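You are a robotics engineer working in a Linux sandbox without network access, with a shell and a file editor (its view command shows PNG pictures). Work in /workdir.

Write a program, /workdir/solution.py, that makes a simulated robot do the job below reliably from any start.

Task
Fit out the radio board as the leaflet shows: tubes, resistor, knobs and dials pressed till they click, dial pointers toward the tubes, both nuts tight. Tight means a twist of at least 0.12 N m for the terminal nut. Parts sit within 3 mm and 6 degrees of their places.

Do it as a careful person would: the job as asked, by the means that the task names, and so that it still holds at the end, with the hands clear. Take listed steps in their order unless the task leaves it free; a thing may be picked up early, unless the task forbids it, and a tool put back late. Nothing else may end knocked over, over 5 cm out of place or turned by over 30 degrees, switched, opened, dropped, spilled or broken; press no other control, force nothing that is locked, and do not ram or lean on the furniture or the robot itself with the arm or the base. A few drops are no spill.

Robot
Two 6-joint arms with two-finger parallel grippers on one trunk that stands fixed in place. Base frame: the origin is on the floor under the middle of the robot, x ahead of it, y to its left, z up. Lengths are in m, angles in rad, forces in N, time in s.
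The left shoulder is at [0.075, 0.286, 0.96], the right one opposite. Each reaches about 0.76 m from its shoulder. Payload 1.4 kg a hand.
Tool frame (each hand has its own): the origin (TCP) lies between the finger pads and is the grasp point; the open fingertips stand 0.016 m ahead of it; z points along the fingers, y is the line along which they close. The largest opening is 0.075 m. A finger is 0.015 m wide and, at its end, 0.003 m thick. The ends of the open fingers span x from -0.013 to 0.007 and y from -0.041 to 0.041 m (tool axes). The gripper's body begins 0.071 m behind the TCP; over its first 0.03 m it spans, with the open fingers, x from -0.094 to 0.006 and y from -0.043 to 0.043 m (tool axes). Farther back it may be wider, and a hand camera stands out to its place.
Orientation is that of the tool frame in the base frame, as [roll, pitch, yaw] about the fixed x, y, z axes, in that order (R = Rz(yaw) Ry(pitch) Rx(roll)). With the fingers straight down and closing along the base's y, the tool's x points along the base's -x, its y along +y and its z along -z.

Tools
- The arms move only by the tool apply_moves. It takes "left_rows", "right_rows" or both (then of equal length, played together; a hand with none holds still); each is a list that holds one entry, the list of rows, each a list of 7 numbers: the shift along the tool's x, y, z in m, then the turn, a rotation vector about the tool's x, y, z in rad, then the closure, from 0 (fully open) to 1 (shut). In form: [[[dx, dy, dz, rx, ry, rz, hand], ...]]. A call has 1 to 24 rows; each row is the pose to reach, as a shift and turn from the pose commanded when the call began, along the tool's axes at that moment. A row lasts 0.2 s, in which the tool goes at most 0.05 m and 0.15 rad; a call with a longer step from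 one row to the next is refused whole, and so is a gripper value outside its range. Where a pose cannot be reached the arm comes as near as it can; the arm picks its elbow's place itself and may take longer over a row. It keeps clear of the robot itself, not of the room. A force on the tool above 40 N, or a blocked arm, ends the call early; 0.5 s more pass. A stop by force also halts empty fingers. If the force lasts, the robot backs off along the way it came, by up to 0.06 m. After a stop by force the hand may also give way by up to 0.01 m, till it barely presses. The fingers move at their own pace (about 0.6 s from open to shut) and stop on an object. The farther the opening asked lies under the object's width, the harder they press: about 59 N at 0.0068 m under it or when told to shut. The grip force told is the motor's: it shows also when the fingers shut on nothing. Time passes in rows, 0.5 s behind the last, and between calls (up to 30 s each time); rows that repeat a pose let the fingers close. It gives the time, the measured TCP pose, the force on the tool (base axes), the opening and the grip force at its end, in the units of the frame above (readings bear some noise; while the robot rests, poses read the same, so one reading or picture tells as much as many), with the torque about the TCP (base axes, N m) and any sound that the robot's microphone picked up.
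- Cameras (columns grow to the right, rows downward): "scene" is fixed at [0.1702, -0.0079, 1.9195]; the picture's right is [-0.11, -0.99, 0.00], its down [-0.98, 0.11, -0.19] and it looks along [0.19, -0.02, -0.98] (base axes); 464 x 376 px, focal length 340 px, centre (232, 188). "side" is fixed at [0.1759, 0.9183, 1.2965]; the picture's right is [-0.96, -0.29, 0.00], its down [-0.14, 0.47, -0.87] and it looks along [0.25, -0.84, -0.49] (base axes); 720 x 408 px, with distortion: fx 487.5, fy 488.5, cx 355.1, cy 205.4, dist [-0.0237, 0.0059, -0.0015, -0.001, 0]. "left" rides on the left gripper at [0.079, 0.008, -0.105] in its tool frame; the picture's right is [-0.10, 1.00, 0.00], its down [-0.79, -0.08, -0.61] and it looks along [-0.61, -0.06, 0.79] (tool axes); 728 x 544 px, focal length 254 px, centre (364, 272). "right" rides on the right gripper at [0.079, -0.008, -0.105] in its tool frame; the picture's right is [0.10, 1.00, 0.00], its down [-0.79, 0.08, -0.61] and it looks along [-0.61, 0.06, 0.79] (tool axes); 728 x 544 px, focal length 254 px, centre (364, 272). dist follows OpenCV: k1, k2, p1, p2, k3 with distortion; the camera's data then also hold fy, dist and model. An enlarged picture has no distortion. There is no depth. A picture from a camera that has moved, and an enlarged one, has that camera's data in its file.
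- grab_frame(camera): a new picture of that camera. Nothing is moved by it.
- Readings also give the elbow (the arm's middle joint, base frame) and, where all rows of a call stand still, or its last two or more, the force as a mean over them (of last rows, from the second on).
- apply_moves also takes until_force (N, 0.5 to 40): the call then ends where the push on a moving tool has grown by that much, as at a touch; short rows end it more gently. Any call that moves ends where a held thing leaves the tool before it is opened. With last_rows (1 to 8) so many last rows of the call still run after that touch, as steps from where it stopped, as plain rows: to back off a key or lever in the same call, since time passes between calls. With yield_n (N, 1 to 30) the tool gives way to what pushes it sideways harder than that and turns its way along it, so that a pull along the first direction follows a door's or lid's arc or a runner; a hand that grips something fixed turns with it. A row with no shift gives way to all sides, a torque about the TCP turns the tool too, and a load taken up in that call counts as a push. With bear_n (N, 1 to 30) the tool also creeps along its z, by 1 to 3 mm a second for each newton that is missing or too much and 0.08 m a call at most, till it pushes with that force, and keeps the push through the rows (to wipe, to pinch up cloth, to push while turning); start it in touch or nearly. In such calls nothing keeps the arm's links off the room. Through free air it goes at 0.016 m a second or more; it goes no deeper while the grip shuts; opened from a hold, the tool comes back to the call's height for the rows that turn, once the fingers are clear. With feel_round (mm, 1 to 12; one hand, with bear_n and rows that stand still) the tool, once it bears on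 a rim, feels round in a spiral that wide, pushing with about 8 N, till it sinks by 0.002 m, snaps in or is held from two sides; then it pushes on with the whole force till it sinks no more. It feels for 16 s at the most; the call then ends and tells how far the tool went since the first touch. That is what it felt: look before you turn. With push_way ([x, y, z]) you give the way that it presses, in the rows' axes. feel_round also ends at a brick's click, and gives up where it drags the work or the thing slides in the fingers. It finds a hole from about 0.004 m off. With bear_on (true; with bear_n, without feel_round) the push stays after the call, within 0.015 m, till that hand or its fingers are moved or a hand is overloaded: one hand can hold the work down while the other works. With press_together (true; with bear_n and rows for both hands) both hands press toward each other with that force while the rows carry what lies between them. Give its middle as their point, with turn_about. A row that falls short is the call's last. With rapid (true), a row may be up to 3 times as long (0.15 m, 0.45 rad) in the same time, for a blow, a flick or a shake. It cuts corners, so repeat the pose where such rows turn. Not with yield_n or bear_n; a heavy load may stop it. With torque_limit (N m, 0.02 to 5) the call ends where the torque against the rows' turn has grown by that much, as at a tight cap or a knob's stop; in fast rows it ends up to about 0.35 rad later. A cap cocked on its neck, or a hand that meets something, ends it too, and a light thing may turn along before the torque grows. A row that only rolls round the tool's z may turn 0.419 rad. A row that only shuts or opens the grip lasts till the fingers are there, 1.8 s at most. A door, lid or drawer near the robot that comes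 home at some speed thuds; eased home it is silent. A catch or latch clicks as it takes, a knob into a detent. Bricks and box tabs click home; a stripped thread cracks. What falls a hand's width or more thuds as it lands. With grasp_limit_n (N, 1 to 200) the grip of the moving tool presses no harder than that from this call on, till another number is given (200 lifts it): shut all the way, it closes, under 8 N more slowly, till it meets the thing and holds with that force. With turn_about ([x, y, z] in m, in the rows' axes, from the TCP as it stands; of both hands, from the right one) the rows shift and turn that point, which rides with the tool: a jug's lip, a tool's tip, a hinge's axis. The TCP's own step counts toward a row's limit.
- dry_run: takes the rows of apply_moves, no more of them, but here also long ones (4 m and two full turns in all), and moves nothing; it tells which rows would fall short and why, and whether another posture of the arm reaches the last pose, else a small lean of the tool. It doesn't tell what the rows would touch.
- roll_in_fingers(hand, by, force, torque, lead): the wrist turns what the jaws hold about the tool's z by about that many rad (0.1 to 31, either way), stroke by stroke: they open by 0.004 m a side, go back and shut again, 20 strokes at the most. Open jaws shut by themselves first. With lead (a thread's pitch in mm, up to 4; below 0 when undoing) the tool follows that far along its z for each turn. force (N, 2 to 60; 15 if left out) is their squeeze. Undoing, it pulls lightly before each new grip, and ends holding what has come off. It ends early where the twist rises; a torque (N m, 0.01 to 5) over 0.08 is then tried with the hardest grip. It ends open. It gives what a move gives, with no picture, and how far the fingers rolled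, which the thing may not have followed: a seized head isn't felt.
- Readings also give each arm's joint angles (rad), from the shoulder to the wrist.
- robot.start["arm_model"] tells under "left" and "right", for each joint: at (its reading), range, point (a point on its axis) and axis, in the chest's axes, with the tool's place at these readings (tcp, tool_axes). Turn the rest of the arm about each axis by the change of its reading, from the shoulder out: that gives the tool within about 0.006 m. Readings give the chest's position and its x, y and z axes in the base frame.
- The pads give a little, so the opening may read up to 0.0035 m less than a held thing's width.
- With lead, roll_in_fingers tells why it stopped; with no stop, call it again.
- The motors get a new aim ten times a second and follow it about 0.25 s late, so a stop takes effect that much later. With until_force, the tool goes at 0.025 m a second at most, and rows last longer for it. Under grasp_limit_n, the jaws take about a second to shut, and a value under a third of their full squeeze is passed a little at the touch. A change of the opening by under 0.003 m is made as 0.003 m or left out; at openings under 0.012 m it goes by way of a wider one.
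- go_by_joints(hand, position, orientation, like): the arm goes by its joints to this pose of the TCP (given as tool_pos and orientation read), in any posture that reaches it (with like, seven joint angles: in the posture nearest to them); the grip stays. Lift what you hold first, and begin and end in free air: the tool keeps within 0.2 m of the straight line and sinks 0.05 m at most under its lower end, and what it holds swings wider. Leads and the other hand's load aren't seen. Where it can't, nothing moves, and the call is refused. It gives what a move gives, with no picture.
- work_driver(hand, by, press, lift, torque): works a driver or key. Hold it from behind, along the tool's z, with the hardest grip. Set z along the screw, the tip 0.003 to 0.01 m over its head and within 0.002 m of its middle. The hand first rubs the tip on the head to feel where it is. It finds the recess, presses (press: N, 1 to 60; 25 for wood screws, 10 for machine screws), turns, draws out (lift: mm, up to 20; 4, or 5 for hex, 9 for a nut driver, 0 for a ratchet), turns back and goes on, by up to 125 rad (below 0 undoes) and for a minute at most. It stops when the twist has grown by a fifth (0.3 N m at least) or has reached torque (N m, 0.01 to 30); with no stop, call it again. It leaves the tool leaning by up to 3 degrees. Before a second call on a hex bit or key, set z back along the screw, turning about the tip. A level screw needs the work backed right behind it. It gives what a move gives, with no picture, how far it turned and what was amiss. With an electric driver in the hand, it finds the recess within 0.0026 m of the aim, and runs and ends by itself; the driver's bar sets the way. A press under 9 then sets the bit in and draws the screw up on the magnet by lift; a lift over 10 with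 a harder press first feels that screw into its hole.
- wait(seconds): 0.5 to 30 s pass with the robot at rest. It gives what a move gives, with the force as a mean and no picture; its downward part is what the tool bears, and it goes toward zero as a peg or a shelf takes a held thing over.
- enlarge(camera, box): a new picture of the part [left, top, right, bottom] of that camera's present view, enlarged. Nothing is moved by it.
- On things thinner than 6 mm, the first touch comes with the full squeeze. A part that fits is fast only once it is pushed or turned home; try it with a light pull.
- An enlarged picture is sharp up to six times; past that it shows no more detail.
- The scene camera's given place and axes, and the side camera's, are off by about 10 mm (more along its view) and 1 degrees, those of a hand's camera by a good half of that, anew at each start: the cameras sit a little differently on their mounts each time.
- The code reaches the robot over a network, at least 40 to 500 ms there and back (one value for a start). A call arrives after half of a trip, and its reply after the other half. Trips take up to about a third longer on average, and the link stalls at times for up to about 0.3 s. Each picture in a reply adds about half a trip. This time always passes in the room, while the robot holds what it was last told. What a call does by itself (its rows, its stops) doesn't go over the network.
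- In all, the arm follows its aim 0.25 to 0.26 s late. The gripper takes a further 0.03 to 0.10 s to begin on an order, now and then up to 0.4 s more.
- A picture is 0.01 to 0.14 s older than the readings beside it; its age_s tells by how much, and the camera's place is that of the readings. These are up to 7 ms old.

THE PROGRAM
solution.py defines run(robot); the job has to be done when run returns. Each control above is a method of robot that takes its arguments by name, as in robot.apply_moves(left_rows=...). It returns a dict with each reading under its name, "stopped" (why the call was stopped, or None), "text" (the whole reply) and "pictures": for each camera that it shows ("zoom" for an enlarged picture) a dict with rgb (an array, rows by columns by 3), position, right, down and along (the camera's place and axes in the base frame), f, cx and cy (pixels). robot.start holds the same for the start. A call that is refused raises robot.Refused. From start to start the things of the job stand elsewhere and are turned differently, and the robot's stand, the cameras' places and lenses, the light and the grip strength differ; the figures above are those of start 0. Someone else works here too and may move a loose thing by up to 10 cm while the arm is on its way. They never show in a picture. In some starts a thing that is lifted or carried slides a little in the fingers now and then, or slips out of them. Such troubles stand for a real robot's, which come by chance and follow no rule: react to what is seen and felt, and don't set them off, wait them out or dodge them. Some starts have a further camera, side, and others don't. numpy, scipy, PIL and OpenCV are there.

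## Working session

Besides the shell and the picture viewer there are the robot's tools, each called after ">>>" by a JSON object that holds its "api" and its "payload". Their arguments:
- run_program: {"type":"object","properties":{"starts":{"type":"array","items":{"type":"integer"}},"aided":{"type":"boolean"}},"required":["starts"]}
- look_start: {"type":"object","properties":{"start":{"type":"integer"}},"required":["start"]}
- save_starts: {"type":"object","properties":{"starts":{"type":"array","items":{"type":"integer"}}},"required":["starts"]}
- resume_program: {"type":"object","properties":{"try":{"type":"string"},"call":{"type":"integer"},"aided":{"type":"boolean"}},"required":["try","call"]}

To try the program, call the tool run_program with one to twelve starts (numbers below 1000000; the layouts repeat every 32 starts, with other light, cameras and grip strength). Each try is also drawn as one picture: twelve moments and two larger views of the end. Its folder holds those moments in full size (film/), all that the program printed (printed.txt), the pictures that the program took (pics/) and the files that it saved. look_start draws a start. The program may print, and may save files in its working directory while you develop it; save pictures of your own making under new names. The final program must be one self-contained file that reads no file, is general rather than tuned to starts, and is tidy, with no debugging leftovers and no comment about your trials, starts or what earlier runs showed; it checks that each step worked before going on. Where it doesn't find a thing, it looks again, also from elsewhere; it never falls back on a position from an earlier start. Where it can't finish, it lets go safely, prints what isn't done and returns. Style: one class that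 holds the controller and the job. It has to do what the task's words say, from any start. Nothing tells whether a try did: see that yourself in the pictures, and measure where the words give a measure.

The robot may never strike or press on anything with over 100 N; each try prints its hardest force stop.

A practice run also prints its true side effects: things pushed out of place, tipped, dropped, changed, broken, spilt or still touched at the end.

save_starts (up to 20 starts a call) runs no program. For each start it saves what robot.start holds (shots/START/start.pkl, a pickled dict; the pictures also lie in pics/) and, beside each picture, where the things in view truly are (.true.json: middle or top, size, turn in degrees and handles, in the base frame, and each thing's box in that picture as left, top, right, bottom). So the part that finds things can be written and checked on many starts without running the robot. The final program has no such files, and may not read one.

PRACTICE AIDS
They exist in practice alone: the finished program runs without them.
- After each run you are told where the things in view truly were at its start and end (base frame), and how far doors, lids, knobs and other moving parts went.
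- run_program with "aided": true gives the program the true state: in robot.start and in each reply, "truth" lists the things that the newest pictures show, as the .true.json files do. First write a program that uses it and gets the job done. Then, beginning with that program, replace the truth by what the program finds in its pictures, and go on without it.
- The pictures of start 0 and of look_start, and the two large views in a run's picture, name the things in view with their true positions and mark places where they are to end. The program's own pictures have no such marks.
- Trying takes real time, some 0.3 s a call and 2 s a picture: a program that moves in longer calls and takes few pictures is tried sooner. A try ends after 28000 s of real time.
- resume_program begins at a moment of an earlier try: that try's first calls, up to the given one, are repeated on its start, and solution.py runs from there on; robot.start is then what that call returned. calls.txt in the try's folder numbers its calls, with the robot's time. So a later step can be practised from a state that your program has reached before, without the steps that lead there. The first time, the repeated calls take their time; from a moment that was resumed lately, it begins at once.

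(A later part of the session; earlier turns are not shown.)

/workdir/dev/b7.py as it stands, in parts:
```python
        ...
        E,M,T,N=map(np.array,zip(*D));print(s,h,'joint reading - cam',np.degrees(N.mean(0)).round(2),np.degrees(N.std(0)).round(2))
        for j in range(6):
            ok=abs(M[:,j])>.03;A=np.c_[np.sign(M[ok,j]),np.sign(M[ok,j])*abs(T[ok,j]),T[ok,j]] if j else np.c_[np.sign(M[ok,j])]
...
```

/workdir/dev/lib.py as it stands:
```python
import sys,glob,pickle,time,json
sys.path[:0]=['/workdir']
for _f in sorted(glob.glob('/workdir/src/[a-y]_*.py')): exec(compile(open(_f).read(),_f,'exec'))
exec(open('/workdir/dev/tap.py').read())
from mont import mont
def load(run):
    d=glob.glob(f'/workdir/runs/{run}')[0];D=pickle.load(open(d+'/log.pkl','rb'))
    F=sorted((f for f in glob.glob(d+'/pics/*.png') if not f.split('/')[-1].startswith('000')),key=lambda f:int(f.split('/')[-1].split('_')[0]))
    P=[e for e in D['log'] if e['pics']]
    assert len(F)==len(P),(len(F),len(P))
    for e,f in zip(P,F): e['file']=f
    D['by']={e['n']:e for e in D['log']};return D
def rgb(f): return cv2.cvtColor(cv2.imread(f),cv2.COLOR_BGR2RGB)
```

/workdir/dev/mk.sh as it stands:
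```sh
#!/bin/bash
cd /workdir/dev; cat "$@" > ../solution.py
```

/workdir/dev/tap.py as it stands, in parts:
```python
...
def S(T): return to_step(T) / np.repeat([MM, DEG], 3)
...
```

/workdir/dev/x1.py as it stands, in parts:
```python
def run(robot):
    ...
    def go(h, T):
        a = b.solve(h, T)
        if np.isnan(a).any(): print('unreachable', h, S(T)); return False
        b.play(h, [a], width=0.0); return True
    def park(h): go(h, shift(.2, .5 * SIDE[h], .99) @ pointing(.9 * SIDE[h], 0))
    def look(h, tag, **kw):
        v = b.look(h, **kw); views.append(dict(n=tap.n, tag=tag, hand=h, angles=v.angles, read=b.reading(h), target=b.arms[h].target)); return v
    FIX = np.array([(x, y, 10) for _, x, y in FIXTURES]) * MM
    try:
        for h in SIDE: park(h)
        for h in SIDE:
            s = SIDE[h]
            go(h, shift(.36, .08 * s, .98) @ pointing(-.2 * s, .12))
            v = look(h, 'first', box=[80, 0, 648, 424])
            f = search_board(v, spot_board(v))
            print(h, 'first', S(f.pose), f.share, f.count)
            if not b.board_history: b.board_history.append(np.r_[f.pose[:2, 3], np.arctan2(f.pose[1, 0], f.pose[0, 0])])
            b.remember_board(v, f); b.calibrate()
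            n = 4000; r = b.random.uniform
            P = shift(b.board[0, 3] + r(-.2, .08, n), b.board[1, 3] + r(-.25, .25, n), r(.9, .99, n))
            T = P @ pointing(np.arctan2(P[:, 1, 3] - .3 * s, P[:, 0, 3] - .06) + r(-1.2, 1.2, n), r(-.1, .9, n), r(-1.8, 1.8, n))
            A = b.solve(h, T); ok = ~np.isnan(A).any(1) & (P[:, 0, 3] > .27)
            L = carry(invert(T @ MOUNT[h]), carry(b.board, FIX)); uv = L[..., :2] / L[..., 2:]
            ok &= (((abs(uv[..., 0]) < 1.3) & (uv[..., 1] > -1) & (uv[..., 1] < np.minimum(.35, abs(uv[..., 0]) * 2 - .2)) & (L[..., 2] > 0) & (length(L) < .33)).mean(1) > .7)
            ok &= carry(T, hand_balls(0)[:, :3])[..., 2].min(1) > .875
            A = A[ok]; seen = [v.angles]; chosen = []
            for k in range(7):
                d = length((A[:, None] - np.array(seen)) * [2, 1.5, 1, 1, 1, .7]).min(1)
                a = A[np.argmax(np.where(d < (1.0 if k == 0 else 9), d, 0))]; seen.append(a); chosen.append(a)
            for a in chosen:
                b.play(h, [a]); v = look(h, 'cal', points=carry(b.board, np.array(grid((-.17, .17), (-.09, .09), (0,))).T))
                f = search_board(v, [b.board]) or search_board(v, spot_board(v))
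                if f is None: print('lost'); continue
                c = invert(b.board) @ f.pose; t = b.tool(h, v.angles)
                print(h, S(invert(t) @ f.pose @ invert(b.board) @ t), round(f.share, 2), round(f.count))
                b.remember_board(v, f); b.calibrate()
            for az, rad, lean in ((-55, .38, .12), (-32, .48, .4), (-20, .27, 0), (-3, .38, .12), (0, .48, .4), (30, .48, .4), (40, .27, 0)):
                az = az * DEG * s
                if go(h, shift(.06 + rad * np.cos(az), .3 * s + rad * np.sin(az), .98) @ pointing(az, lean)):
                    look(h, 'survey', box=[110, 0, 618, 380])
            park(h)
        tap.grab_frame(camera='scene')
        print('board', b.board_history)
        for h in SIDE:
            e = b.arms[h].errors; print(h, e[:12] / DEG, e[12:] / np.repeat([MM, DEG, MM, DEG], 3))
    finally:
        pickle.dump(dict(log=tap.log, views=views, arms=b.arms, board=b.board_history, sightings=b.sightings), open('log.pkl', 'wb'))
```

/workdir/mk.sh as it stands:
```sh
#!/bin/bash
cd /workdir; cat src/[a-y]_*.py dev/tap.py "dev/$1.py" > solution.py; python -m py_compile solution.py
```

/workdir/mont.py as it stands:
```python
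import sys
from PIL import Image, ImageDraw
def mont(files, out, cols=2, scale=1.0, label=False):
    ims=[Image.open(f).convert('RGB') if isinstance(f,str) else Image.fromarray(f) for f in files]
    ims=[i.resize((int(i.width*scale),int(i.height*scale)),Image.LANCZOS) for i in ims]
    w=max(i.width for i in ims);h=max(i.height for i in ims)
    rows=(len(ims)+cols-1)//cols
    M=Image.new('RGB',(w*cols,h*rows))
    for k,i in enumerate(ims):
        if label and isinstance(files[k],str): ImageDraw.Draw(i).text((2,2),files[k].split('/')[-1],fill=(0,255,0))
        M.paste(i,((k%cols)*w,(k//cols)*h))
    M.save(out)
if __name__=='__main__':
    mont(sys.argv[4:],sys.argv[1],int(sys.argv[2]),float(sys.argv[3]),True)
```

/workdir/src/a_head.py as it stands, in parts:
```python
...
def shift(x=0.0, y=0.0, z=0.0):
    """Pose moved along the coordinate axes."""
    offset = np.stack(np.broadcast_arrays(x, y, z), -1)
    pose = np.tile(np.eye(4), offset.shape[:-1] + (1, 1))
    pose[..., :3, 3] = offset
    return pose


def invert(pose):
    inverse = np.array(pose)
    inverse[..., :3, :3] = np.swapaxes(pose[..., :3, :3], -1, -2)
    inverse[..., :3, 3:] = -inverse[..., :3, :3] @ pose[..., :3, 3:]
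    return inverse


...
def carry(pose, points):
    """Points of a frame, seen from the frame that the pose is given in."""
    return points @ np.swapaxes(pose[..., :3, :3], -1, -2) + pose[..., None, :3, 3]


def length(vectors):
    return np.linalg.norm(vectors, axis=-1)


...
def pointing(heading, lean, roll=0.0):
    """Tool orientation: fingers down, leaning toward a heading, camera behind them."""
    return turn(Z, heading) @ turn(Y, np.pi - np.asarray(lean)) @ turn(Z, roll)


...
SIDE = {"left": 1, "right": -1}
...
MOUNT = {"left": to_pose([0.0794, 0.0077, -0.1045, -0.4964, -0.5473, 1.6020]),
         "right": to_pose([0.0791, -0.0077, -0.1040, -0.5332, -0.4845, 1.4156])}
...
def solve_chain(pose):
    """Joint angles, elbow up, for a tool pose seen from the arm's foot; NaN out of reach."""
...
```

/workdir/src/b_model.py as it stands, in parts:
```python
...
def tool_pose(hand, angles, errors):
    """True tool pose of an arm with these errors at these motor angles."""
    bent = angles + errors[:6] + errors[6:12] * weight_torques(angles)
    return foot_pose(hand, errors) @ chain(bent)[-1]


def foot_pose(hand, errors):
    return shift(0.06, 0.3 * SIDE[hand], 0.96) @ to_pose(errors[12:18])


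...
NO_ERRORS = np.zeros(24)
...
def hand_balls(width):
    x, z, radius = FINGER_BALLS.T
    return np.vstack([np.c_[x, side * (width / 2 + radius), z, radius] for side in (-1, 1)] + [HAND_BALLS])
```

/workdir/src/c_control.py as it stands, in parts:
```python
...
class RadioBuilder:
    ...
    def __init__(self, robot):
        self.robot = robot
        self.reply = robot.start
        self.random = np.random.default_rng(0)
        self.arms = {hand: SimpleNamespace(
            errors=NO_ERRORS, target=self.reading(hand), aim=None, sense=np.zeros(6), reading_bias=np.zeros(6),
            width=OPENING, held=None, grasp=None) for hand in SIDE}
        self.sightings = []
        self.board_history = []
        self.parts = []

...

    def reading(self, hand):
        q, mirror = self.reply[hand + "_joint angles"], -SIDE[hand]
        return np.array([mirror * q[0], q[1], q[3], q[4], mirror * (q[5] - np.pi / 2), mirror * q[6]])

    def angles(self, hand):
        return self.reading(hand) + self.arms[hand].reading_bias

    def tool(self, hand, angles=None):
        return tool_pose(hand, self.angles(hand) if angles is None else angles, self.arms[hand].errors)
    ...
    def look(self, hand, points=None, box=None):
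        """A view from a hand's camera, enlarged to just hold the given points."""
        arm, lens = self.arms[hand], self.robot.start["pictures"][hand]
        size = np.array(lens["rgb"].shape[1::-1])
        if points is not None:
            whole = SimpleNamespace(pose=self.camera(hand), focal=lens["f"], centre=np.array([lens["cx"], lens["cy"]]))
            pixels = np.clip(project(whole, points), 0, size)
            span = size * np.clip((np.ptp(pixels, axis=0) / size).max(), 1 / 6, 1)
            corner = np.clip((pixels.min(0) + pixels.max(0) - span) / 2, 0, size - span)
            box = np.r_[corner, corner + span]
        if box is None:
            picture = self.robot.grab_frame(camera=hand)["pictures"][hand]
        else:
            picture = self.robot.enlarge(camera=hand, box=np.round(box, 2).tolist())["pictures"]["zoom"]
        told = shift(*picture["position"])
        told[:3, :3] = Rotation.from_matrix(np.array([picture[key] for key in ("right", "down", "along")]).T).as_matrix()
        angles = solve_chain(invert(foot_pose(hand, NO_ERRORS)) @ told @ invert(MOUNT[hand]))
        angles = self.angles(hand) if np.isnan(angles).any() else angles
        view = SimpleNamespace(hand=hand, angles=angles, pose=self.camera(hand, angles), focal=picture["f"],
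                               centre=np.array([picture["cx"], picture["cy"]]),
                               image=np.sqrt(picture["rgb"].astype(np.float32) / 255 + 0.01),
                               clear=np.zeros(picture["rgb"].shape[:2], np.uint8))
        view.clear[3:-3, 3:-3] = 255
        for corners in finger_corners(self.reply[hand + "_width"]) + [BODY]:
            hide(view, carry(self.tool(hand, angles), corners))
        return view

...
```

View /workdir/tmp/m1.png

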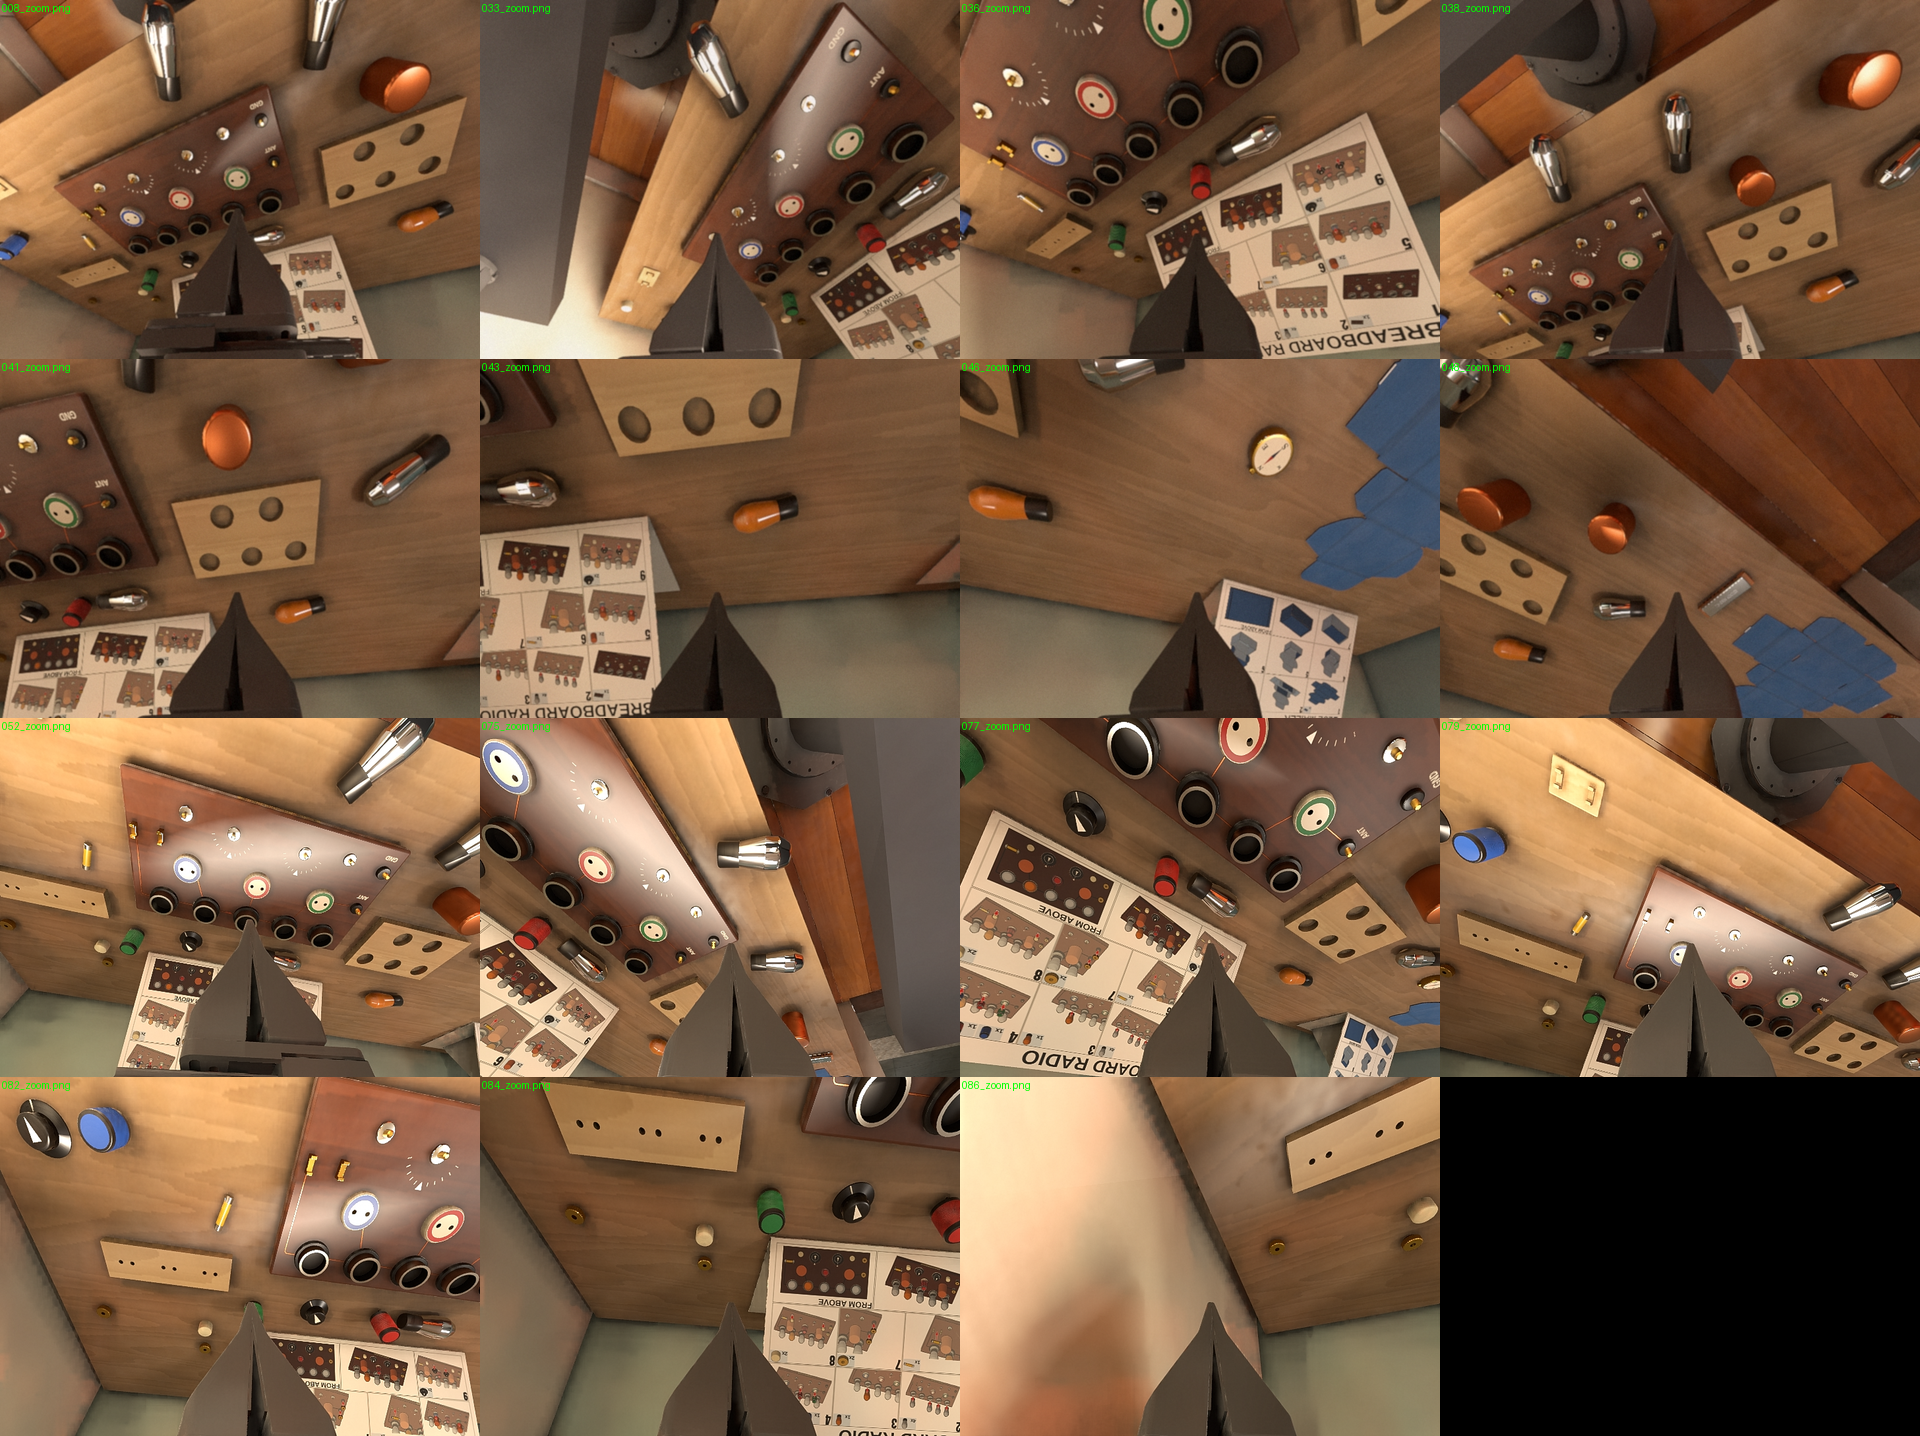

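```bash
cd /workdir; python - <<'E'
s=open('src/c_control.py').read()
s=s.replace("sense=np.zeros(6), reading_bias=np.zeros(6),\n            width","sense=np.zeros(6), told_offsets=[],\n            width")
s=s.replace("target=self.reading(hand)","target=self.angles(hand)")
s=s.replace('''    def reading(self, hand):
''','''    def angles(self, hand):
''').replace('''    def angles(self, hand):
        return self.reading(hand) + self.arms[hand].reading_bias

''','')
s=s.replace('''        angles = solve_chain(invert(foot_pose(hand, NO_ERRORS)) @ told @ invert(MOUNT[hand]))
''','''        # The told camera pose gives steadier motor angles than their readings, but for an offset.
        told = told @ invert(MOUNT[hand])
        arm.told_offsets.append((told - tool_pose(hand, self.angles(hand), NO_ERRORS))[:3, 3])
        angles = solve_chain(invert(foot_pose(hand, NO_ERRORS)) @ shift(*-np.mean(arm.told_offsets[-20:], 0)) @ told)
''')
open('src/c_control.py','w').write(s)
s=open('dev/x1.py').read()
s=s.replace("shift(.2, .5 * SIDE[h], .99) @ pointing(.9 * SIDE[h], 0)","shift(.21, .3 * SIDE[h], 1.0) @ pointing(0, 0)").replace("b.reading(h)","b.angles(h)").replace("range(7)","range(6)")
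a=s.index("            for az, rad, lean in");e=s.index("            park(h)\n        tap")
s=s[:a]+'''            for x, y, hd, lean in ((.28, .14, -.3, 0), (.45, .06, -.45, .4), (.53, .26, -.1, .42), (.48, .32, .7, .3), (.45, .30, 0, .15), (.33, .33, .9, .05), (.3, .3, .1, 0)):
                if go(h, shift(x, y * s, .98) @ pointing(hd * s, lean)):
                    look(h, 'survey', box=[110, 0, 618, 380])
'''+s[e:]
s=s.replace("print(h, S(invert(t)","out(h, S(invert(t)").replace("print(h, 'first'","out(h, 'first'").replace("        print('board', b.board_history)","        print('board', b.board_history, [round(float(length(o[1][:3])), 1) for o in OUT])").replace("print(h, e[:12]","(h, e[:12]")
s="OUT=[]\ndef out(*a): OUT.append(a if a[1].__class__ is not str else (0,np.zeros(3)))\n"+s
s=s.replace("ok &= carry(T, hand_balls(0)[:, :3])[..., 2].min(1) > .875","ok &= (carry(T, hand_balls(0)[:, :3])[..., 2].min(1) > .875) & (abs(P[:, 1, 3]) < .26) & (A[:, 2] > .6)")
open('dev/x1.py','w').write(s)
exec(open('dev/lib.py').read())
for x, y, hd, lean in ((.21,.3,0,0),(.28, .14, -.3, 0), (.45, .06, -.45, .4), (.53, .26, -.1, .42), (.48, .32, .7, .3), (.45, .30, 0, .15), (.33, .33, .9, .05), (.3, .3, .1, 0)): print(solve_chain(invert(foot_pose('left',NO_ERRORS))@shift(x,y,.98 if x>.22 else 1)@pointing(hd,lean)))
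E
./mk.sh x1
```

```text
[ 0.   -0.29  2.    1.44 -0.    0.  ]
[-0.58  0.16  1.65  1.33 -0.   -0.28]
[-0.56  0.54  1.15  1.06 -0.04 -0.1 ]
[-0.08  0.58  1.09  1.05  0.01  0.01]
[ 0.04  0.5   1.18  1.22 -0.18 -0.64]
[ 0.    0.5   1.18  1.31 -0.    0.  ]
[ 0.2   0.09  1.73  1.29 -0.03 -0.7 ]
[ 0.02  0.04  1.78  1.32 -0.   -0.08]
```

>>> {"api": "run_program", "payload": {"starts": [0,1,2,3,4,5,6,7,8,9]}}

```text
start 0: the program ran to its end; ended at 140 s after 66 calls; force stops 0; side effects: none; picture: runs/012_start0/film.png
truly, at the start (base frame, m): radio board middle [0.435, -0.05, 0.762], turned -90.0 degrees; green coil middle [0.608, -0.25, 0.768], turned -116.0 degrees; red coil middle [0.596, -0.031, 0.768], turned 5.0 degrees; blue coil middle [0.399, -0.43, 0.768], turned -20.0 degrees; copper shield can middle [0.334, 0.409, 0.773], turned -88.0 degrees; copper shield can middle [0.39, 0.277, 0.773], turned -152.0 degrees; silvered amplifier tube middle [0.594, 0.052, 0.758], turned -160.0 degrees; silvered amplifier tube middle [0.3, 0.214, 0.758], turned -92.0 degrees; silvered amplifier tube middle [0.46, 0.475, 0.758], turned 54.0 degrees; amber detector tube middle [0.666, 0.358, 0.758], turned 30.0 degrees; silvered amplifier tube middle [0.262, 0.037, 0.758], turned -97.0 degrees; tuning dial middle [0.605, -0.143, 0.752], turned 125.0 degrees; tuning dial middle [0.413, -0.508, 0.752], turned 104.0 degrees; rheostat knob middle [0.67, -0.329, 0.75], turned -115.0 degrees; rheostat knob middle [0.29, -0.475, 0.75], turned -32.0 degrees; terminal nut middle [0.725, -0.327, 0.746], turned -146.0 degrees
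truly, at the end (base frame, m): radio board middle [0.435, -0.05, 0.762], turned -90.0 degrees; green coil middle [0.608, -0.25, 0.768], turned -116.0 degrees; red coil middle [0.596, -0.031, 0.768], turned 5.0 degrees; blue coil middle [0.399, -0.43, 0.768], turned -20.0 degrees; copper shield can middle [0.334, 0.409, 0.773], turned -88.0 degrees; copper shield can middle [0.39, 0.277, 0.773], turned -152.0 degrees; silvered amplifier tube middle [0.594, 0.052, 0.758], turned -160.0 degrees; silvered amplifier tube middle [0.3, 0.214, 0.758], turned -92.0 degrees; silvered amplifier tube middle [0.46, 0.475, 0.758], turned 54.0 degrees; amber detector tube middle [0.666, 0.358, 0.758], turned 30.0 degrees; silvered amplifier tube middle [0.262, 0.037, 0.758], turned -97.0 degrees; tuning dial middle [0.605, -0.143, 0.752], turned 125.0 degrees; tuning dial middle [0.413, -0.508, 0.752], turned 104.0 degrees; rheostat knob middle [0.67, -0.329, 0.75], turned -115.0 degrees; rheostat knob middle [0.29, -0.475, 0.75], turned -32.0 degrees; terminal nut middle [0.725, -0.327, 0.746], turned -146.0 degrees
board [array([ 0.43, -0.05, -1.57])] [0.0, 17.3, 12.0, 2.4, 3.2, 0.2, 0.5, 0.0, 9.1, 1.3, 2.1, 1.8, 1.8, 0.6]

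start 1: the program ran to its end; ended at 116 s after 66 calls; force stops 0; side effects: none; picture: runs/012_start1/film.png
truly, at the start (base frame, m): radio board middle [0.471, -0.017, 0.762], turned -92.0 degrees; green coil middle [0.361, -0.454, 0.768], turned 40.0 degrees; red coil middle [0.705, -0.339, 0.768], turned 6.0 degrees; blue coil middle [0.635, -0.103, 0.768], turned 61.0 degrees; copper shield can middle [0.635, 0.192, 0.773], turned -120.0 degrees; copper shield can middle [0.421, 0.459, 0.773], turned -93.0 degrees; silvered amplifier tube middle [0.706, 0.35, 0.758], turned 54.0 degrees; silvered amplifier tube middle [0.335, 0.266, 0.758], turned -67.0 degrees; silvered amplifier tube middle [0.641, 0.071, 0.758], turned 143.0 degrees; amber detector tube middle [0.347, 0.345, 0.758], turned -97.0 degrees; silvered amplifier tube middle [0.447, 0.311, 0.758], turned 55.0 degrees; tuning dial middle [0.513, -0.303, 0.752], turned 118.0 degrees; tuning dial middle [0.728, -0.474, 0.752], turned -134.0 degrees; rheostat knob middle [0.436, -0.486, 0.75], turned 159.0 degrees; rheostat knob middle [0.312, -0.182, 0.75], turned -121.0 degrees; terminal nut middle [0.33, -0.121, 0.746], turned -18.0 degrees
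truly, at the end (base frame, m): radio board middle [0.471, -0.017, 0.762], turned -92.0 degrees; green coil middle [0.361, -0.454, 0.768], turned 40.0 degrees; red coil middle [0.705, -0.339, 0.768], turned 6.0 degrees; blue coil middle [0.635, -0.103, 0.768], turned 61.0 degrees; copper shield can middle [0.635, 0.192, 0.773], turned -120.0 degrees; copper shield can middle [0.421, 0.459, 0.773], turned -93.0 degrees; silvered amplifier tube middle [0.706, 0.35, 0.758], turned 54.0 degrees; silvered amplifier tube middle [0.335, 0.266, 0.758], turned -67.0 degrees; silvered amplifier tube middle [0.641, 0.071, 0.758], turned 143.0 degrees; amber detector tube middle [0.347, 0.345, 0.758], turned -97.0 degrees; silvered amplifier tube middle [0.447, 0.311, 0.758], turned 55.0 degrees; tuning dial middle [0.513, -0.303, 0.752], turned 118.0 degrees; tuning dial middle [0.728, -0.474, 0.752], turned -134.0 degrees; rheostat knob middle [0.436, -0.486, 0.75], turned 159.0 degrees; rheostat knob middle [0.312, -0.182, 0.75], turned -121.0 degrees; terminal nut middle [0.33, -0.121, 0.746], turned -18.0 degrees
board [array([ 0.48, -0.02, -1.61])] [0.0, 4.2, 1.7, 4.1, 1.0, 1.0, 1.5, 0.0, 6.4, 10.2, 2.0, 1.3, 1.2, 0.7]

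start 2: the program ran to its end; ended at 100 s after 64 calls; force stops 0; side effects: none; picture: runs/012_start2/film.png
truly, at the start (base frame, m): radio board middle [0.454, -0.053, 0.762], turned -90.0 degrees; green coil middle [0.449, -0.392, 0.768], turned 10.0 degrees; red coil middle [0.396, -0.435, 0.768], turned -164.0 degrees; blue coil middle [0.638, -0.544, 0.768], turned 153.0 degrees; copper shield can middle [0.629, 0.014, 0.773], turned 81.0 degrees; copper shield can middle [0.449, 0.266, 0.773], turned -104.0 degrees; silvered amplifier tube middle [0.73, 0.23, 0.758], turned 102.0 degrees; silvered amplifier tube middle [0.718, 0.427, 0.758], turned 146.0 degrees; silvered amplifier tube middle [0.357, 0.405, 0.758], turned 11.0 degrees; amber detector tube middle [0.484, 0.45, 0.758], turned -26.0 degrees; silvered amplifier tube middle [0.361, 0.252, 0.758], turned -113.0 degrees; tuning dial middle [0.611, -0.188, 0.752], turned 129.0 degrees; tuning dial middle [0.295, -0.158, 0.752], turned 76.0 degrees; rheostat knob middle [0.677, -0.206, 0.75], turned 160.0 degrees; rheostat knob middle [0.661, -0.279, 0.75], turned 158.0 degrees; terminal nut middle [0.666, -0.386, 0.746], turned -45.0 degrees
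truly, at the end (base frame, m): radio board middle [0.454, -0.053, 0.762], turned -90.0 degrees; green coil middle [0.449, -0.392, 0.768], turned 10.0 degrees; red coil middle [0.396, -0.435, 0.768], turned -164.0 degrees; blue coil middle [0.638, -0.544, 0.768], turned 153.0 degrees; copper shield can middle [0.629, 0.014, 0.773], turned 81.0 degrees; copper shield can middle [0.449, 0.266, 0.773], turned -104.0 degrees; silvered amplifier tube middle [0.73, 0.23, 0.758], turned 102.0 degrees; silvered amplifier tube middle [0.718, 0.427, 0.758], turned 146.0 degrees; silvered amplifier tube middle [0.357, 0.405, 0.758], turned 11.0 degrees; amber detector tube middle [0.484, 0.45, 0.758], turned -26.0 degrees; silvered amplifier tube middle [0.361, 0.252, 0.758], turned -113.0 degrees; tuning dial middle [0.611, -0.188, 0.752], turned 129.0 degrees; tuning dial middle [0.295, -0.158, 0.752], turned 76.0 degrees; rheostat knob middle [0.677, -0.206, 0.75], turned 160.0 degrees; rheostat knob middle [0.661, -0.279, 0.75], turned 158.0 degrees; terminal nut middle [0.666, -0.386, 0.746], turned -45.0 degrees
board [array([ 0.46, -0.06, -1.58])] [0.0, 6.2, 7.2, 2.7, 1.8, 1.1, 1.2, 0.0, 5.4, 8.7, 5.2, 2.4, 1.5, 2.4]

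start 3: the program ran to its end; ended at 117 s after 68 calls; force stops 0; side effects: none; picture: runs/012_start3/film.png
truly, at the start (base frame, m): radio board middle [0.387, 0.015, 0.762], turned -90.0 degrees; green coil middle [0.283, -0.442, 0.768], turned -1.0 degrees; red coil middle [0.499, -0.469, 0.768], turned -99.0 degrees; blue coil middle [0.344, -0.462, 0.768], turned -145.0 degrees; copper shield can middle [0.31, 0.321, 0.773], turned -17.0 degrees; copper shield can middle [0.238, 0.18, 0.773], turned 72.0 degrees; silvered amplifier tube middle [0.589, 0.403, 0.758], turned 22.0 degrees; silvered amplifier tube middle [0.463, 0.328, 0.79], turned -87.0 degrees; silvered amplifier tube middle [0.31, 0.465, 0.758], turned -48.0 degrees; amber detector tube middle [0.566, 0.159, 0.758], turned -54.0 degrees; silvered amplifier tube middle [0.202, 0.306, 0.757], turned -125.0 degrees; tuning dial middle [0.622, -0.29, 0.752], turned 54.0 degrees; tuning dial middle [0.398, -0.322, 0.752], turned -33.0 degrees; rheostat knob middle [0.431, -0.444, 0.75], turned 159.0 degrees; rheostat knob middle [0.634, -0.4, 0.75], turned -26.0 degrees; terminal nut middle [0.318, -0.296, 0.746], turned -52.0 degrees
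truly, at the end (base frame, m): radio board middle [0.387, 0.015, 0.762], turned -90.0 degrees; green coil middle [0.283, -0.442, 0.768], turned -1.0 degrees; red coil middle [0.499, -0.469, 0.768], turned -99.0 degrees; blue coil middle [0.344, -0.462, 0.768], turned -145.0 degrees; copper shield can middle [0.31, 0.321, 0.773], turned -17.0 degrees; copper shield can middle [0.238, 0.18, 0.773], turned 72.0 degrees; silvered amplifier tube middle [0.589, 0.403, 0.758], turned 22.0 degrees; silvered amplifier tube middle [0.463, 0.328, 0.79], turned -87.0 degrees; silvered amplifier tube middle [0.31, 0.465, 0.758], turned -48.0 degrees; amber detector tube middle [0.566, 0.159, 0.758], turned -54.0 degrees; silvered amplifier tube middle [0.202, 0.306, 0.757], turned -125.0 degrees; tuning dial middle [0.622, -0.29, 0.752], turned 54.0 degrees; tuning dial middle [0.398, -0.322, 0.752], turned -33.0 degrees; rheostat knob middle [0.431, -0.444, 0.75], turned 159.0 degrees; rheostat knob middle [0.634, -0.4, 0.75], turned -26.0 degrees; terminal nut middle [0.318, -0.296, 0.746], turned -52.0 degrees
board [array([ 0.39,  0.02, -1.56])] [0.0, 3.8, 8.3, 2.7, 0.8, 2.1, 2.7, 0.0, 9.3, 1.7, 1.6, 1.3, 2.0, 0.9]

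start 4: the program ran to its end; ended at 104 s after 66 calls; force stops 0; side effects: none; picture: runs/012_start4/film.png
truly, at the start (base frame, m): radio board middle [0.46, 0.048, 0.762], turned -80.0 degrees; green coil middle [0.49, -0.43, 0.768], turned 65.0 degrees; red coil middle [0.526, -0.203, 0.755], turned -86.0 degrees; blue coil middle [0.731, -0.296, 0.768], turned 170.0 degrees; copper shield can middle [0.429, 0.388, 0.773], turned 102.0 degrees; copper shield can middle [0.356, 0.333, 0.773], turned 6.0 degrees; silvered amplifier tube middle [0.477, 0.534, 0.758], turned -70.0 degrees; silvered amplifier tube middle [0.667, 0.289, 0.757], turned 68.0 degrees; silvered amplifier tube middle [0.647, 0.113, 0.758], turned 55.0 degrees; amber detector tube middle [0.69, 0.392, 0.758], turned -158.0 degrees; silvered amplifier tube middle [0.616, 0.577, 0.758], turned 19.0 degrees; tuning dial middle [0.471, -0.248, 0.752], turned -9.0 degrees; tuning dial middle [0.387, -0.433, 0.752], turned 43.0 degrees; rheostat knob middle [0.678, -0.068, 0.75], turned 5.0 degrees; rheostat knob middle [0.516, -0.343, 0.75], turned 58.0 degrees; terminal nut middle [0.791, -0.281, 0.746], turned 101.0 degrees
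truly, at the end (base frame, m): radio board middle [0.46, 0.048, 0.762], turned -80.0 degrees; green coil middle [0.49, -0.43, 0.768], turned 65.0 degrees; red coil middle [0.526, -0.203, 0.755], turned -86.0 degrees; blue coil middle [0.731, -0.296, 0.768], turned 170.0 degrees; copper shield can middle [0.429, 0.388, 0.773], turned 102.0 degrees; copper shield can middle [0.356, 0.333, 0.773], turned 6.0 degrees; silvered amplifier tube middle [0.477, 0.534, 0.758], turned -70.0 degrees; silvered amplifier tube middle [0.667, 0.289, 0.757], turned 68.0 degrees; silvered amplifier tube middle [0.647, 0.113, 0.758], turned 55.0 degrees; amber detector tube middle [0.69, 0.392, 0.758], turned -158.0 degrees; silvered amplifier tube middle [0.616, 0.577, 0.758], turned 19.0 degrees; tuning dial middle [0.471, -0.248, 0.752], turned -9.0 degrees; tuning dial middle [0.387, -0.433, 0.752], turned 43.0 degrees; rheostat knob middle [0.678, -0.068, 0.75], turned 5.0 degrees; rheostat knob middle [0.516, -0.343, 0.75], turned 58.0 degrees; terminal nut middle [0.791, -0.281, 0.746], turned 101.0 degrees
board [array([ 0.46,  0.05, -1.39])] [0.0, 2.4, 8.3, 1.5, 2.3, 1.2, 1.5, 0.0, 3.3, 2.9, 3.1, 1.8, 0.6, 0.4]

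start 5: the program ran to its end; ended at 114 s after 67 calls; force stops 0; side effects: none; picture: runs/012_start5/film.png
truly, at the start (base frame, m): radio board middle [0.317, -0.054, 0.762], turned 97.0 degrees; green coil middle [0.387, -0.325, 0.768], turned 157.0 degrees; red coil middle [0.525, -0.147, 0.768], turned -118.0 degrees; blue coil middle [0.643, -0.279, 0.768], turned -104.0 degrees; copper shield can middle [0.249, 0.2, 0.773], turned 85.0 degrees; copper shield can middle [0.222, 0.408, 0.773], turned 107.0 degrees; silvered amplifier tube middle [0.431, 0.497, 0.758], turned 87.0 degrees; silvered amplifier tube middle [0.339, 0.382, 0.758], turned -94.0 degrees; silvered amplifier tube middle [0.651, 0.338, 0.758], turned 76.0 degrees; amber detector tube middle [0.564, 0.057, 0.758], turned 179.0 degrees; silvered amplifier tube middle [0.349, 0.264, 0.758], turned 50.0 degrees; tuning dial middle [0.313, -0.454, 0.752], turned 41.0 degrees; tuning dial middle [0.7, -0.353, 0.752], turned -177.0 degrees; rheostat knob middle [0.602, -0.216, 0.75], turned -71.0 degrees; rheostat knob middle [0.386, -0.493, 0.75], turned 146.0 degrees; terminal nut middle [0.325, -0.383, 0.746], turned 86.0 degrees
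truly, at the end (base frame, m): radio board middle [0.317, -0.054, 0.762], turned 97.0 degrees; green coil middle [0.387, -0.325, 0.768], turned 157.0 degrees; red coil middle [0.525, -0.147, 0.768], turned -118.0 degrees; blue coil middle [0.643, -0.279, 0.768], turned -104.0 degrees; copper shield can middle [0.249, 0.2, 0.773], turned 85.0 degrees; copper shield can middle [0.222, 0.408, 0.773], turned 107.0 degrees; silvered amplifier tube middle [0.431, 0.497, 0.758], turned 87.0 degrees; silvered amplifier tube middle [0.339, 0.382, 0.758], turned -94.0 degrees; silvered amplifier tube middle [0.651, 0.338, 0.758], turned 76.0 degrees; amber detector tube middle [0.564, 0.057, 0.758], turned 179.0 degrees; silvered amplifier tube middle [0.349, 0.264, 0.758], turned 50.0 degrees; tuning dial middle [0.313, -0.454, 0.752], turned 41.0 degrees; tuning dial middle [0.7, -0.353, 0.752], turned -177.0 degrees; rheostat knob middle [0.602, -0.216, 0.75], turned -71.0 degrees; rheostat knob middle [0.386, -0.493, 0.75], turned 146.0 degrees; terminal nut middle [0.325, -0.383, 0.746], turned 86.0 degrees
board [array([ 0.31, -0.05,  1.7 ])] [0.0, 10.7, 7.5, 0.9, 1.6, 4.0, 1.9, 0.0, 5.1, 5.5, 1.7, 2.1, 0.6, 1.3]

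start 6: the program ran to its end; ended at 112 s after 67 calls; force stops 0; side effects: none; picture: runs/012_start6/film.png
truly, at the start (base frame, m): radio board middle [0.395, -0.006, 0.762], turned -91.0 degrees; green coil middle [0.547, -0.175, 0.768], turned 59.0 degrees; red coil middle [0.402, -0.286, 0.768], turned -97.0 degrees; blue coil middle [0.574, -0.333, 0.768], turned -7.0 degrees; copper shield can middle [0.231, 0.206, 0.773], turned 145.0 degrees; copper shield can middle [0.272, 0.329, 0.773], turned 158.0 degrees; silvered amplifier tube middle [0.353, 0.326, 0.758], turned -176.0 degrees; silvered amplifier tube middle [0.645, 0.331, 0.758], turned -44.0 degrees; silvered amplifier tube middle [0.572, 0.137, 0.758], turned 37.0 degrees; amber detector tube middle [0.24, 0.054, 0.758], turned -133.0 degrees; silvered amplifier tube middle [0.246, 0.446, 0.758], turned 17.0 degrees; tuning dial middle [0.641, -0.447, 0.752], turned 171.0 degrees; tuning dial middle [0.395, -0.46, 0.752], turned 165.0 degrees; rheostat knob middle [0.374, -0.364, 0.75], turned 82.0 degrees; rheostat knob middle [0.581, 0.025, 0.75], turned -71.0 degrees; terminal nut middle [0.219, -0.159, 0.746], turned 2.0 degrees
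truly, at the end (base frame, m): radio board middle [0.395, -0.006, 0.762], turned -91.0 degrees; green coil middle [0.547, -0.175, 0.768], turned 59.0 degrees; red coil middle [0.402, -0.286, 0.768], turned -97.0 degrees; blue coil middle [0.574, -0.333, 0.768], turned -7.0 degrees; copper shield can middle [0.231, 0.206, 0.773], turned 145.0 degrees; copper shield can middle [0.272, 0.329, 0.773], turned 158.0 degrees; silvered amplifier tube middle [0.353, 0.326, 0.758], turned -176.0 degrees; silvered amplifier tube middle [0.645, 0.331, 0.758], turned -44.0 degrees; silvered amplifier tube middle [0.572, 0.137, 0.758], turned 37.0 degrees; amber detector tube middle [0.24, 0.054, 0.758], turned -133.0 degrees; silvered amplifier tube middle [0.246, 0.446, 0.758], turned 17.0 degrees; tuning dial middle [0.641, -0.447, 0.752], turned 171.0 degrees; tuning dial middle [0.395, -0.46, 0.752], turned 165.0 degrees; rheostat knob middle [0.374, -0.364, 0.75], turned 82.0 degrees; rheostat knob middle [0.581, 0.025, 0.75], turned -71.0 degrees; terminal nut middle [0.219, -0.159, 0.746], turned 2.0 degrees
board [array([ 0.4 , -0.01, -1.59])] [0.0, 4.1, 3.0, 2.8, 2.5, 1.4, 1.9, 0.0, 12.7, 1.5, 5.1, 0.9, 1.4, 1.1]

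start 7: the program ran to its end; ended at 101 s after 65 calls; force stops 0; side effects: none; picture: runs/012_start7/film.png
truly, at the start (base frame, m): radio board middle [0.403, -0.031, 0.762], turned -90.0 degrees; green coil middle [0.395, -0.433, 0.768], turned 139.0 degrees; red coil middle [0.588, -0.289, 0.768], turned 86.0 degrees; blue coil middle [0.558, -0.217, 0.768], turned -129.0 degrees; copper shield can middle [0.34, 0.214, 0.773], turned -66.0 degrees; copper shield can middle [0.425, 0.437, 0.773], turned -137.0 degrees; silvered amplifier tube middle [0.212, 0.353, 0.758], turned 31.0 degrees; silvered amplifier tube middle [0.335, 0.288, 0.758], turned -68.0 degrees; silvered amplifier tube middle [0.555, 0.168, 0.758], turned 172.0 degrees; amber detector tube middle [0.212, 0.032, 0.758], turned -133.0 degrees; silvered amplifier tube middle [0.319, 0.384, 0.758], turned 82.0 degrees; tuning dial middle [0.246, -0.096, 0.752], turned 179.0 degrees; tuning dial middle [0.713, -0.344, 0.752], turned -74.0 degrees; rheostat knob middle [0.394, -0.366, 0.75], turned 111.0 degrees; rheostat knob middle [0.27, -0.491, 0.75], turned -20.0 degrees; terminal nut middle [0.677, -0.509, 0.746], turned 120.0 degrees
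truly, at the end (base frame, m): radio board middle [0.403, -0.031, 0.762], turned -90.0 degrees; green coil middle [0.395, -0.433, 0.768], turned 139.0 degrees; red coil middle [0.588, -0.289, 0.768], turned 86.0 degrees; blue coil middle [0.558, -0.217, 0.768], turned -129.0 degrees; copper shield can middle [0.34, 0.214, 0.773], turned -66.0 degrees; copper shield can middle [0.425, 0.437, 0.773], turned -137.0 degrees; silvered amplifier tube middle [0.212, 0.353, 0.758], turned 31.0 degrees; silvered amplifier tube middle [0.335, 0.288, 0.758], turned -68.0 degrees; silvered amplifier tube middle [0.555, 0.168, 0.758], turned 172.0 degrees; amber detector tube middle [0.212, 0.032, 0.758], turned -133.0 degrees; silvered amplifier tube middle [0.319, 0.384, 0.758], turned 82.0 degrees; tuning dial middle [0.246, -0.096, 0.752], turned 179.0 degrees; tuning dial middle [0.713, -0.344, 0.752], turned -74.0 degrees; rheostat knob middle [0.394, -0.366, 0.75], turned 111.0 degrees; rheostat knob middle [0.27, -0.491, 0.75], turned -20.0 degrees; terminal nut middle [0.677, -0.509, 0.746], turned 120.0 degrees
board [array([ 0.39, -0.03, -1.58])] [0.0, 7.2, 9.9, 1.5, 3.8, 1.4, 1.0, 0.0, 4.7, 7.9, 3.0, 2.5, 0.4, 1.1]

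start 8: the program ran to its end; ended at 111 s after 64 calls; force stops 0; side effects: none; picture: runs/012_start8/film.png
truly, at the start (base frame, m): radio board middle [0.485, 0.05, 0.762], turned -90.0 degrees; green coil middle [0.702, -0.218, 0.768], turned 13.0 degrees; red coil middle [0.669, 0.061, 0.768], turned -15.0 degrees; blue coil middle [0.711, -0.301, 0.768], turned 11.0 degrees; copper shield can middle [0.423, 0.292, 0.773], turned -119.0 degrees; copper shield can middle [0.419, 0.469, 0.773], turned 91.0 degrees; silvered amplifier tube middle [0.526, 0.577, 0.758], turned 20.0 degrees; silvered amplifier tube middle [0.632, 0.552, 0.758], turned -129.0 degrees; silvered amplifier tube middle [0.656, 0.227, 0.758], turned 32.0 degrees; amber detector tube middle [0.311, 0.205, 0.758], turned -105.0 degrees; silvered amplifier tube middle [0.731, 0.421, 0.758], turned -46.0 degrees; tuning dial middle [0.643, -0.074, 0.752], turned -81.0 degrees; tuning dial middle [0.453, -0.354, 0.752], turned -56.0 degrees; rheostat knob middle [0.43, -0.175, 0.75], turned -117.0 degrees; rheostat knob middle [0.342, -0.424, 0.75], turned 145.0 degrees; terminal nut middle [0.339, -0.327, 0.746], turned 88.0 degrees
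truly, at the end (base frame, m): radio board middle [0.485, 0.05, 0.762], turned -90.0 degrees; green coil middle [0.702, -0.218, 0.768], turned 13.0 degrees; red coil middle [0.669, 0.061, 0.768], turned -15.0 degrees; blue coil middle [0.711, -0.301, 0.768], turned 11.0 degrees; copper shield can middle [0.423, 0.292, 0.773], turned -119.0 degrees; copper shield can middle [0.419, 0.469, 0.773], turned 91.0 degrees; silvered amplifier tube middle [0.526, 0.577, 0.758], turned 20.0 degrees; silvered amplifier tube middle [0.632, 0.552, 0.758], turned -129.0 degrees; silvered amplifier tube middle [0.656, 0.227, 0.758], turned 32.0 degrees; amber detector tube middle [0.311, 0.205, 0.758], turned -105.0 degrees; silvered amplifier tube middle [0.731, 0.421, 0.758], turned -46.0 degrees; tuning dial middle [0.643, -0.074, 0.752], turned -81.0 degrees; tuning dial middle [0.453, -0.354, 0.752], turned -56.0 degrees; rheostat knob middle [0.43, -0.175, 0.75], turned -117.0 degrees; rheostat knob middle [0.342, -0.424, 0.75], turned 145.0 degrees; terminal nut middle [0.339, -0.327, 0.746], turned 88.0 degrees
unreachable right [ 210. -300. 1000.    0.  180.    0.]
board [array([ 0.5 ,  0.05, -1.56])] [0.0, 1.3, 14.1, 1.7, 5.1, 0.9, 0.9, 0.0, 6.9, 6.3, 0.9, 0.6, 2.3, 1.3]

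start 9: the program ran to its end; ended at 116 s after 64 calls; force stops 0; side effects: none; picture: runs/012_start9/film.png
truly, at the start (base frame, m): radio board middle [0.435, -0.05, 0.762], turned -90.0 degrees; green coil middle [0.508, -0.512, 0.768], turned -30.0 degrees; red coil middle [0.687, -0.373, 0.768], turned -147.0 degrees; blue coil middle [0.385, -0.498, 0.768], turned -5.0 degrees; copper shield can middle [0.371, 0.264, 0.773], turned 154.0 degrees; copper shield can middle [0.397, 0.38, 0.773], turned -164.0 degrees; silvered amplifier tube middle [0.292, 0.369, 0.758], turned -163.0 degrees; silvered amplifier tube middle [0.617, 0.309, 0.758], turned -169.0 degrees; silvered amplifier tube middle [0.677, 0.213, 0.758], turned -39.0 degrees; amber detector tube middle [0.583, 0.022, 0.758], turned 89.0 degrees; silvered amplifier tube middle [0.68, 0.411, 0.758], turned -155.0 degrees; tuning dial middle [0.283, -0.235, 0.752], turned 107.0 degrees; tuning dial middle [0.392, -0.359, 0.752], turned -35.0 degrees; rheostat knob middle [0.341, -0.436, 0.75], turned -10.0 degrees; rheostat knob middle [0.28, -0.503, 0.75], turned 127.0 degrees; terminal nut middle [0.407, -0.434, 0.746], turned 113.0 degrees
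truly, at the end (base frame, m): radio board middle [0.435, -0.05, 0.762], turned -90.0 degrees; green coil middle [0.508, -0.512, 0.768], turned -30.0 degrees; red coil middle [0.687, -0.373, 0.768], turned -147.0 degrees; blue coil middle [0.385, -0.498, 0.768], turned -5.0 degrees; copper shield can middle [0.371, 0.264, 0.773], turned 154.0 degrees; copper shield can middle [0.397, 0.38, 0.773], turned -164.0 degrees; silvered amplifier tube middle [0.292, 0.369, 0.758], turned -163.0 degrees; silvered amplifier tube middle [0.617, 0.309, 0.758], turned -169.0 degrees; silvered amplifier tube middle [0.677, 0.213, 0.758], turned -39.0 degrees; amber detector tube middle [0.583, 0.022, 0.758], turned 89.0 degrees; silvered amplifier tube middle [0.68, 0.411, 0.758], turned -155.0 degrees; tuning dial middle [0.283, -0.235, 0.752], turned 107.0 degrees; tuning dial middle [0.392, -0.359, 0.752], turned -35.0 degrees; rheostat knob middle [0.341, -0.436, 0.75], turned -10.0 degrees; rheostat knob middle [0.28, -0.503, 0.75], turned 127.0 degrees; terminal nut middle [0.407, -0.434, 0.746], turned 113.0 degrees
board [array([ 0.44, -0.05, -1.58])] [0.0, 1.0, 5.4, 4.3, 1.8, 0.2, 0.8, 0.0, 5.4, 4.5, 1.1, 0.5, 2.0, 0.7]
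```

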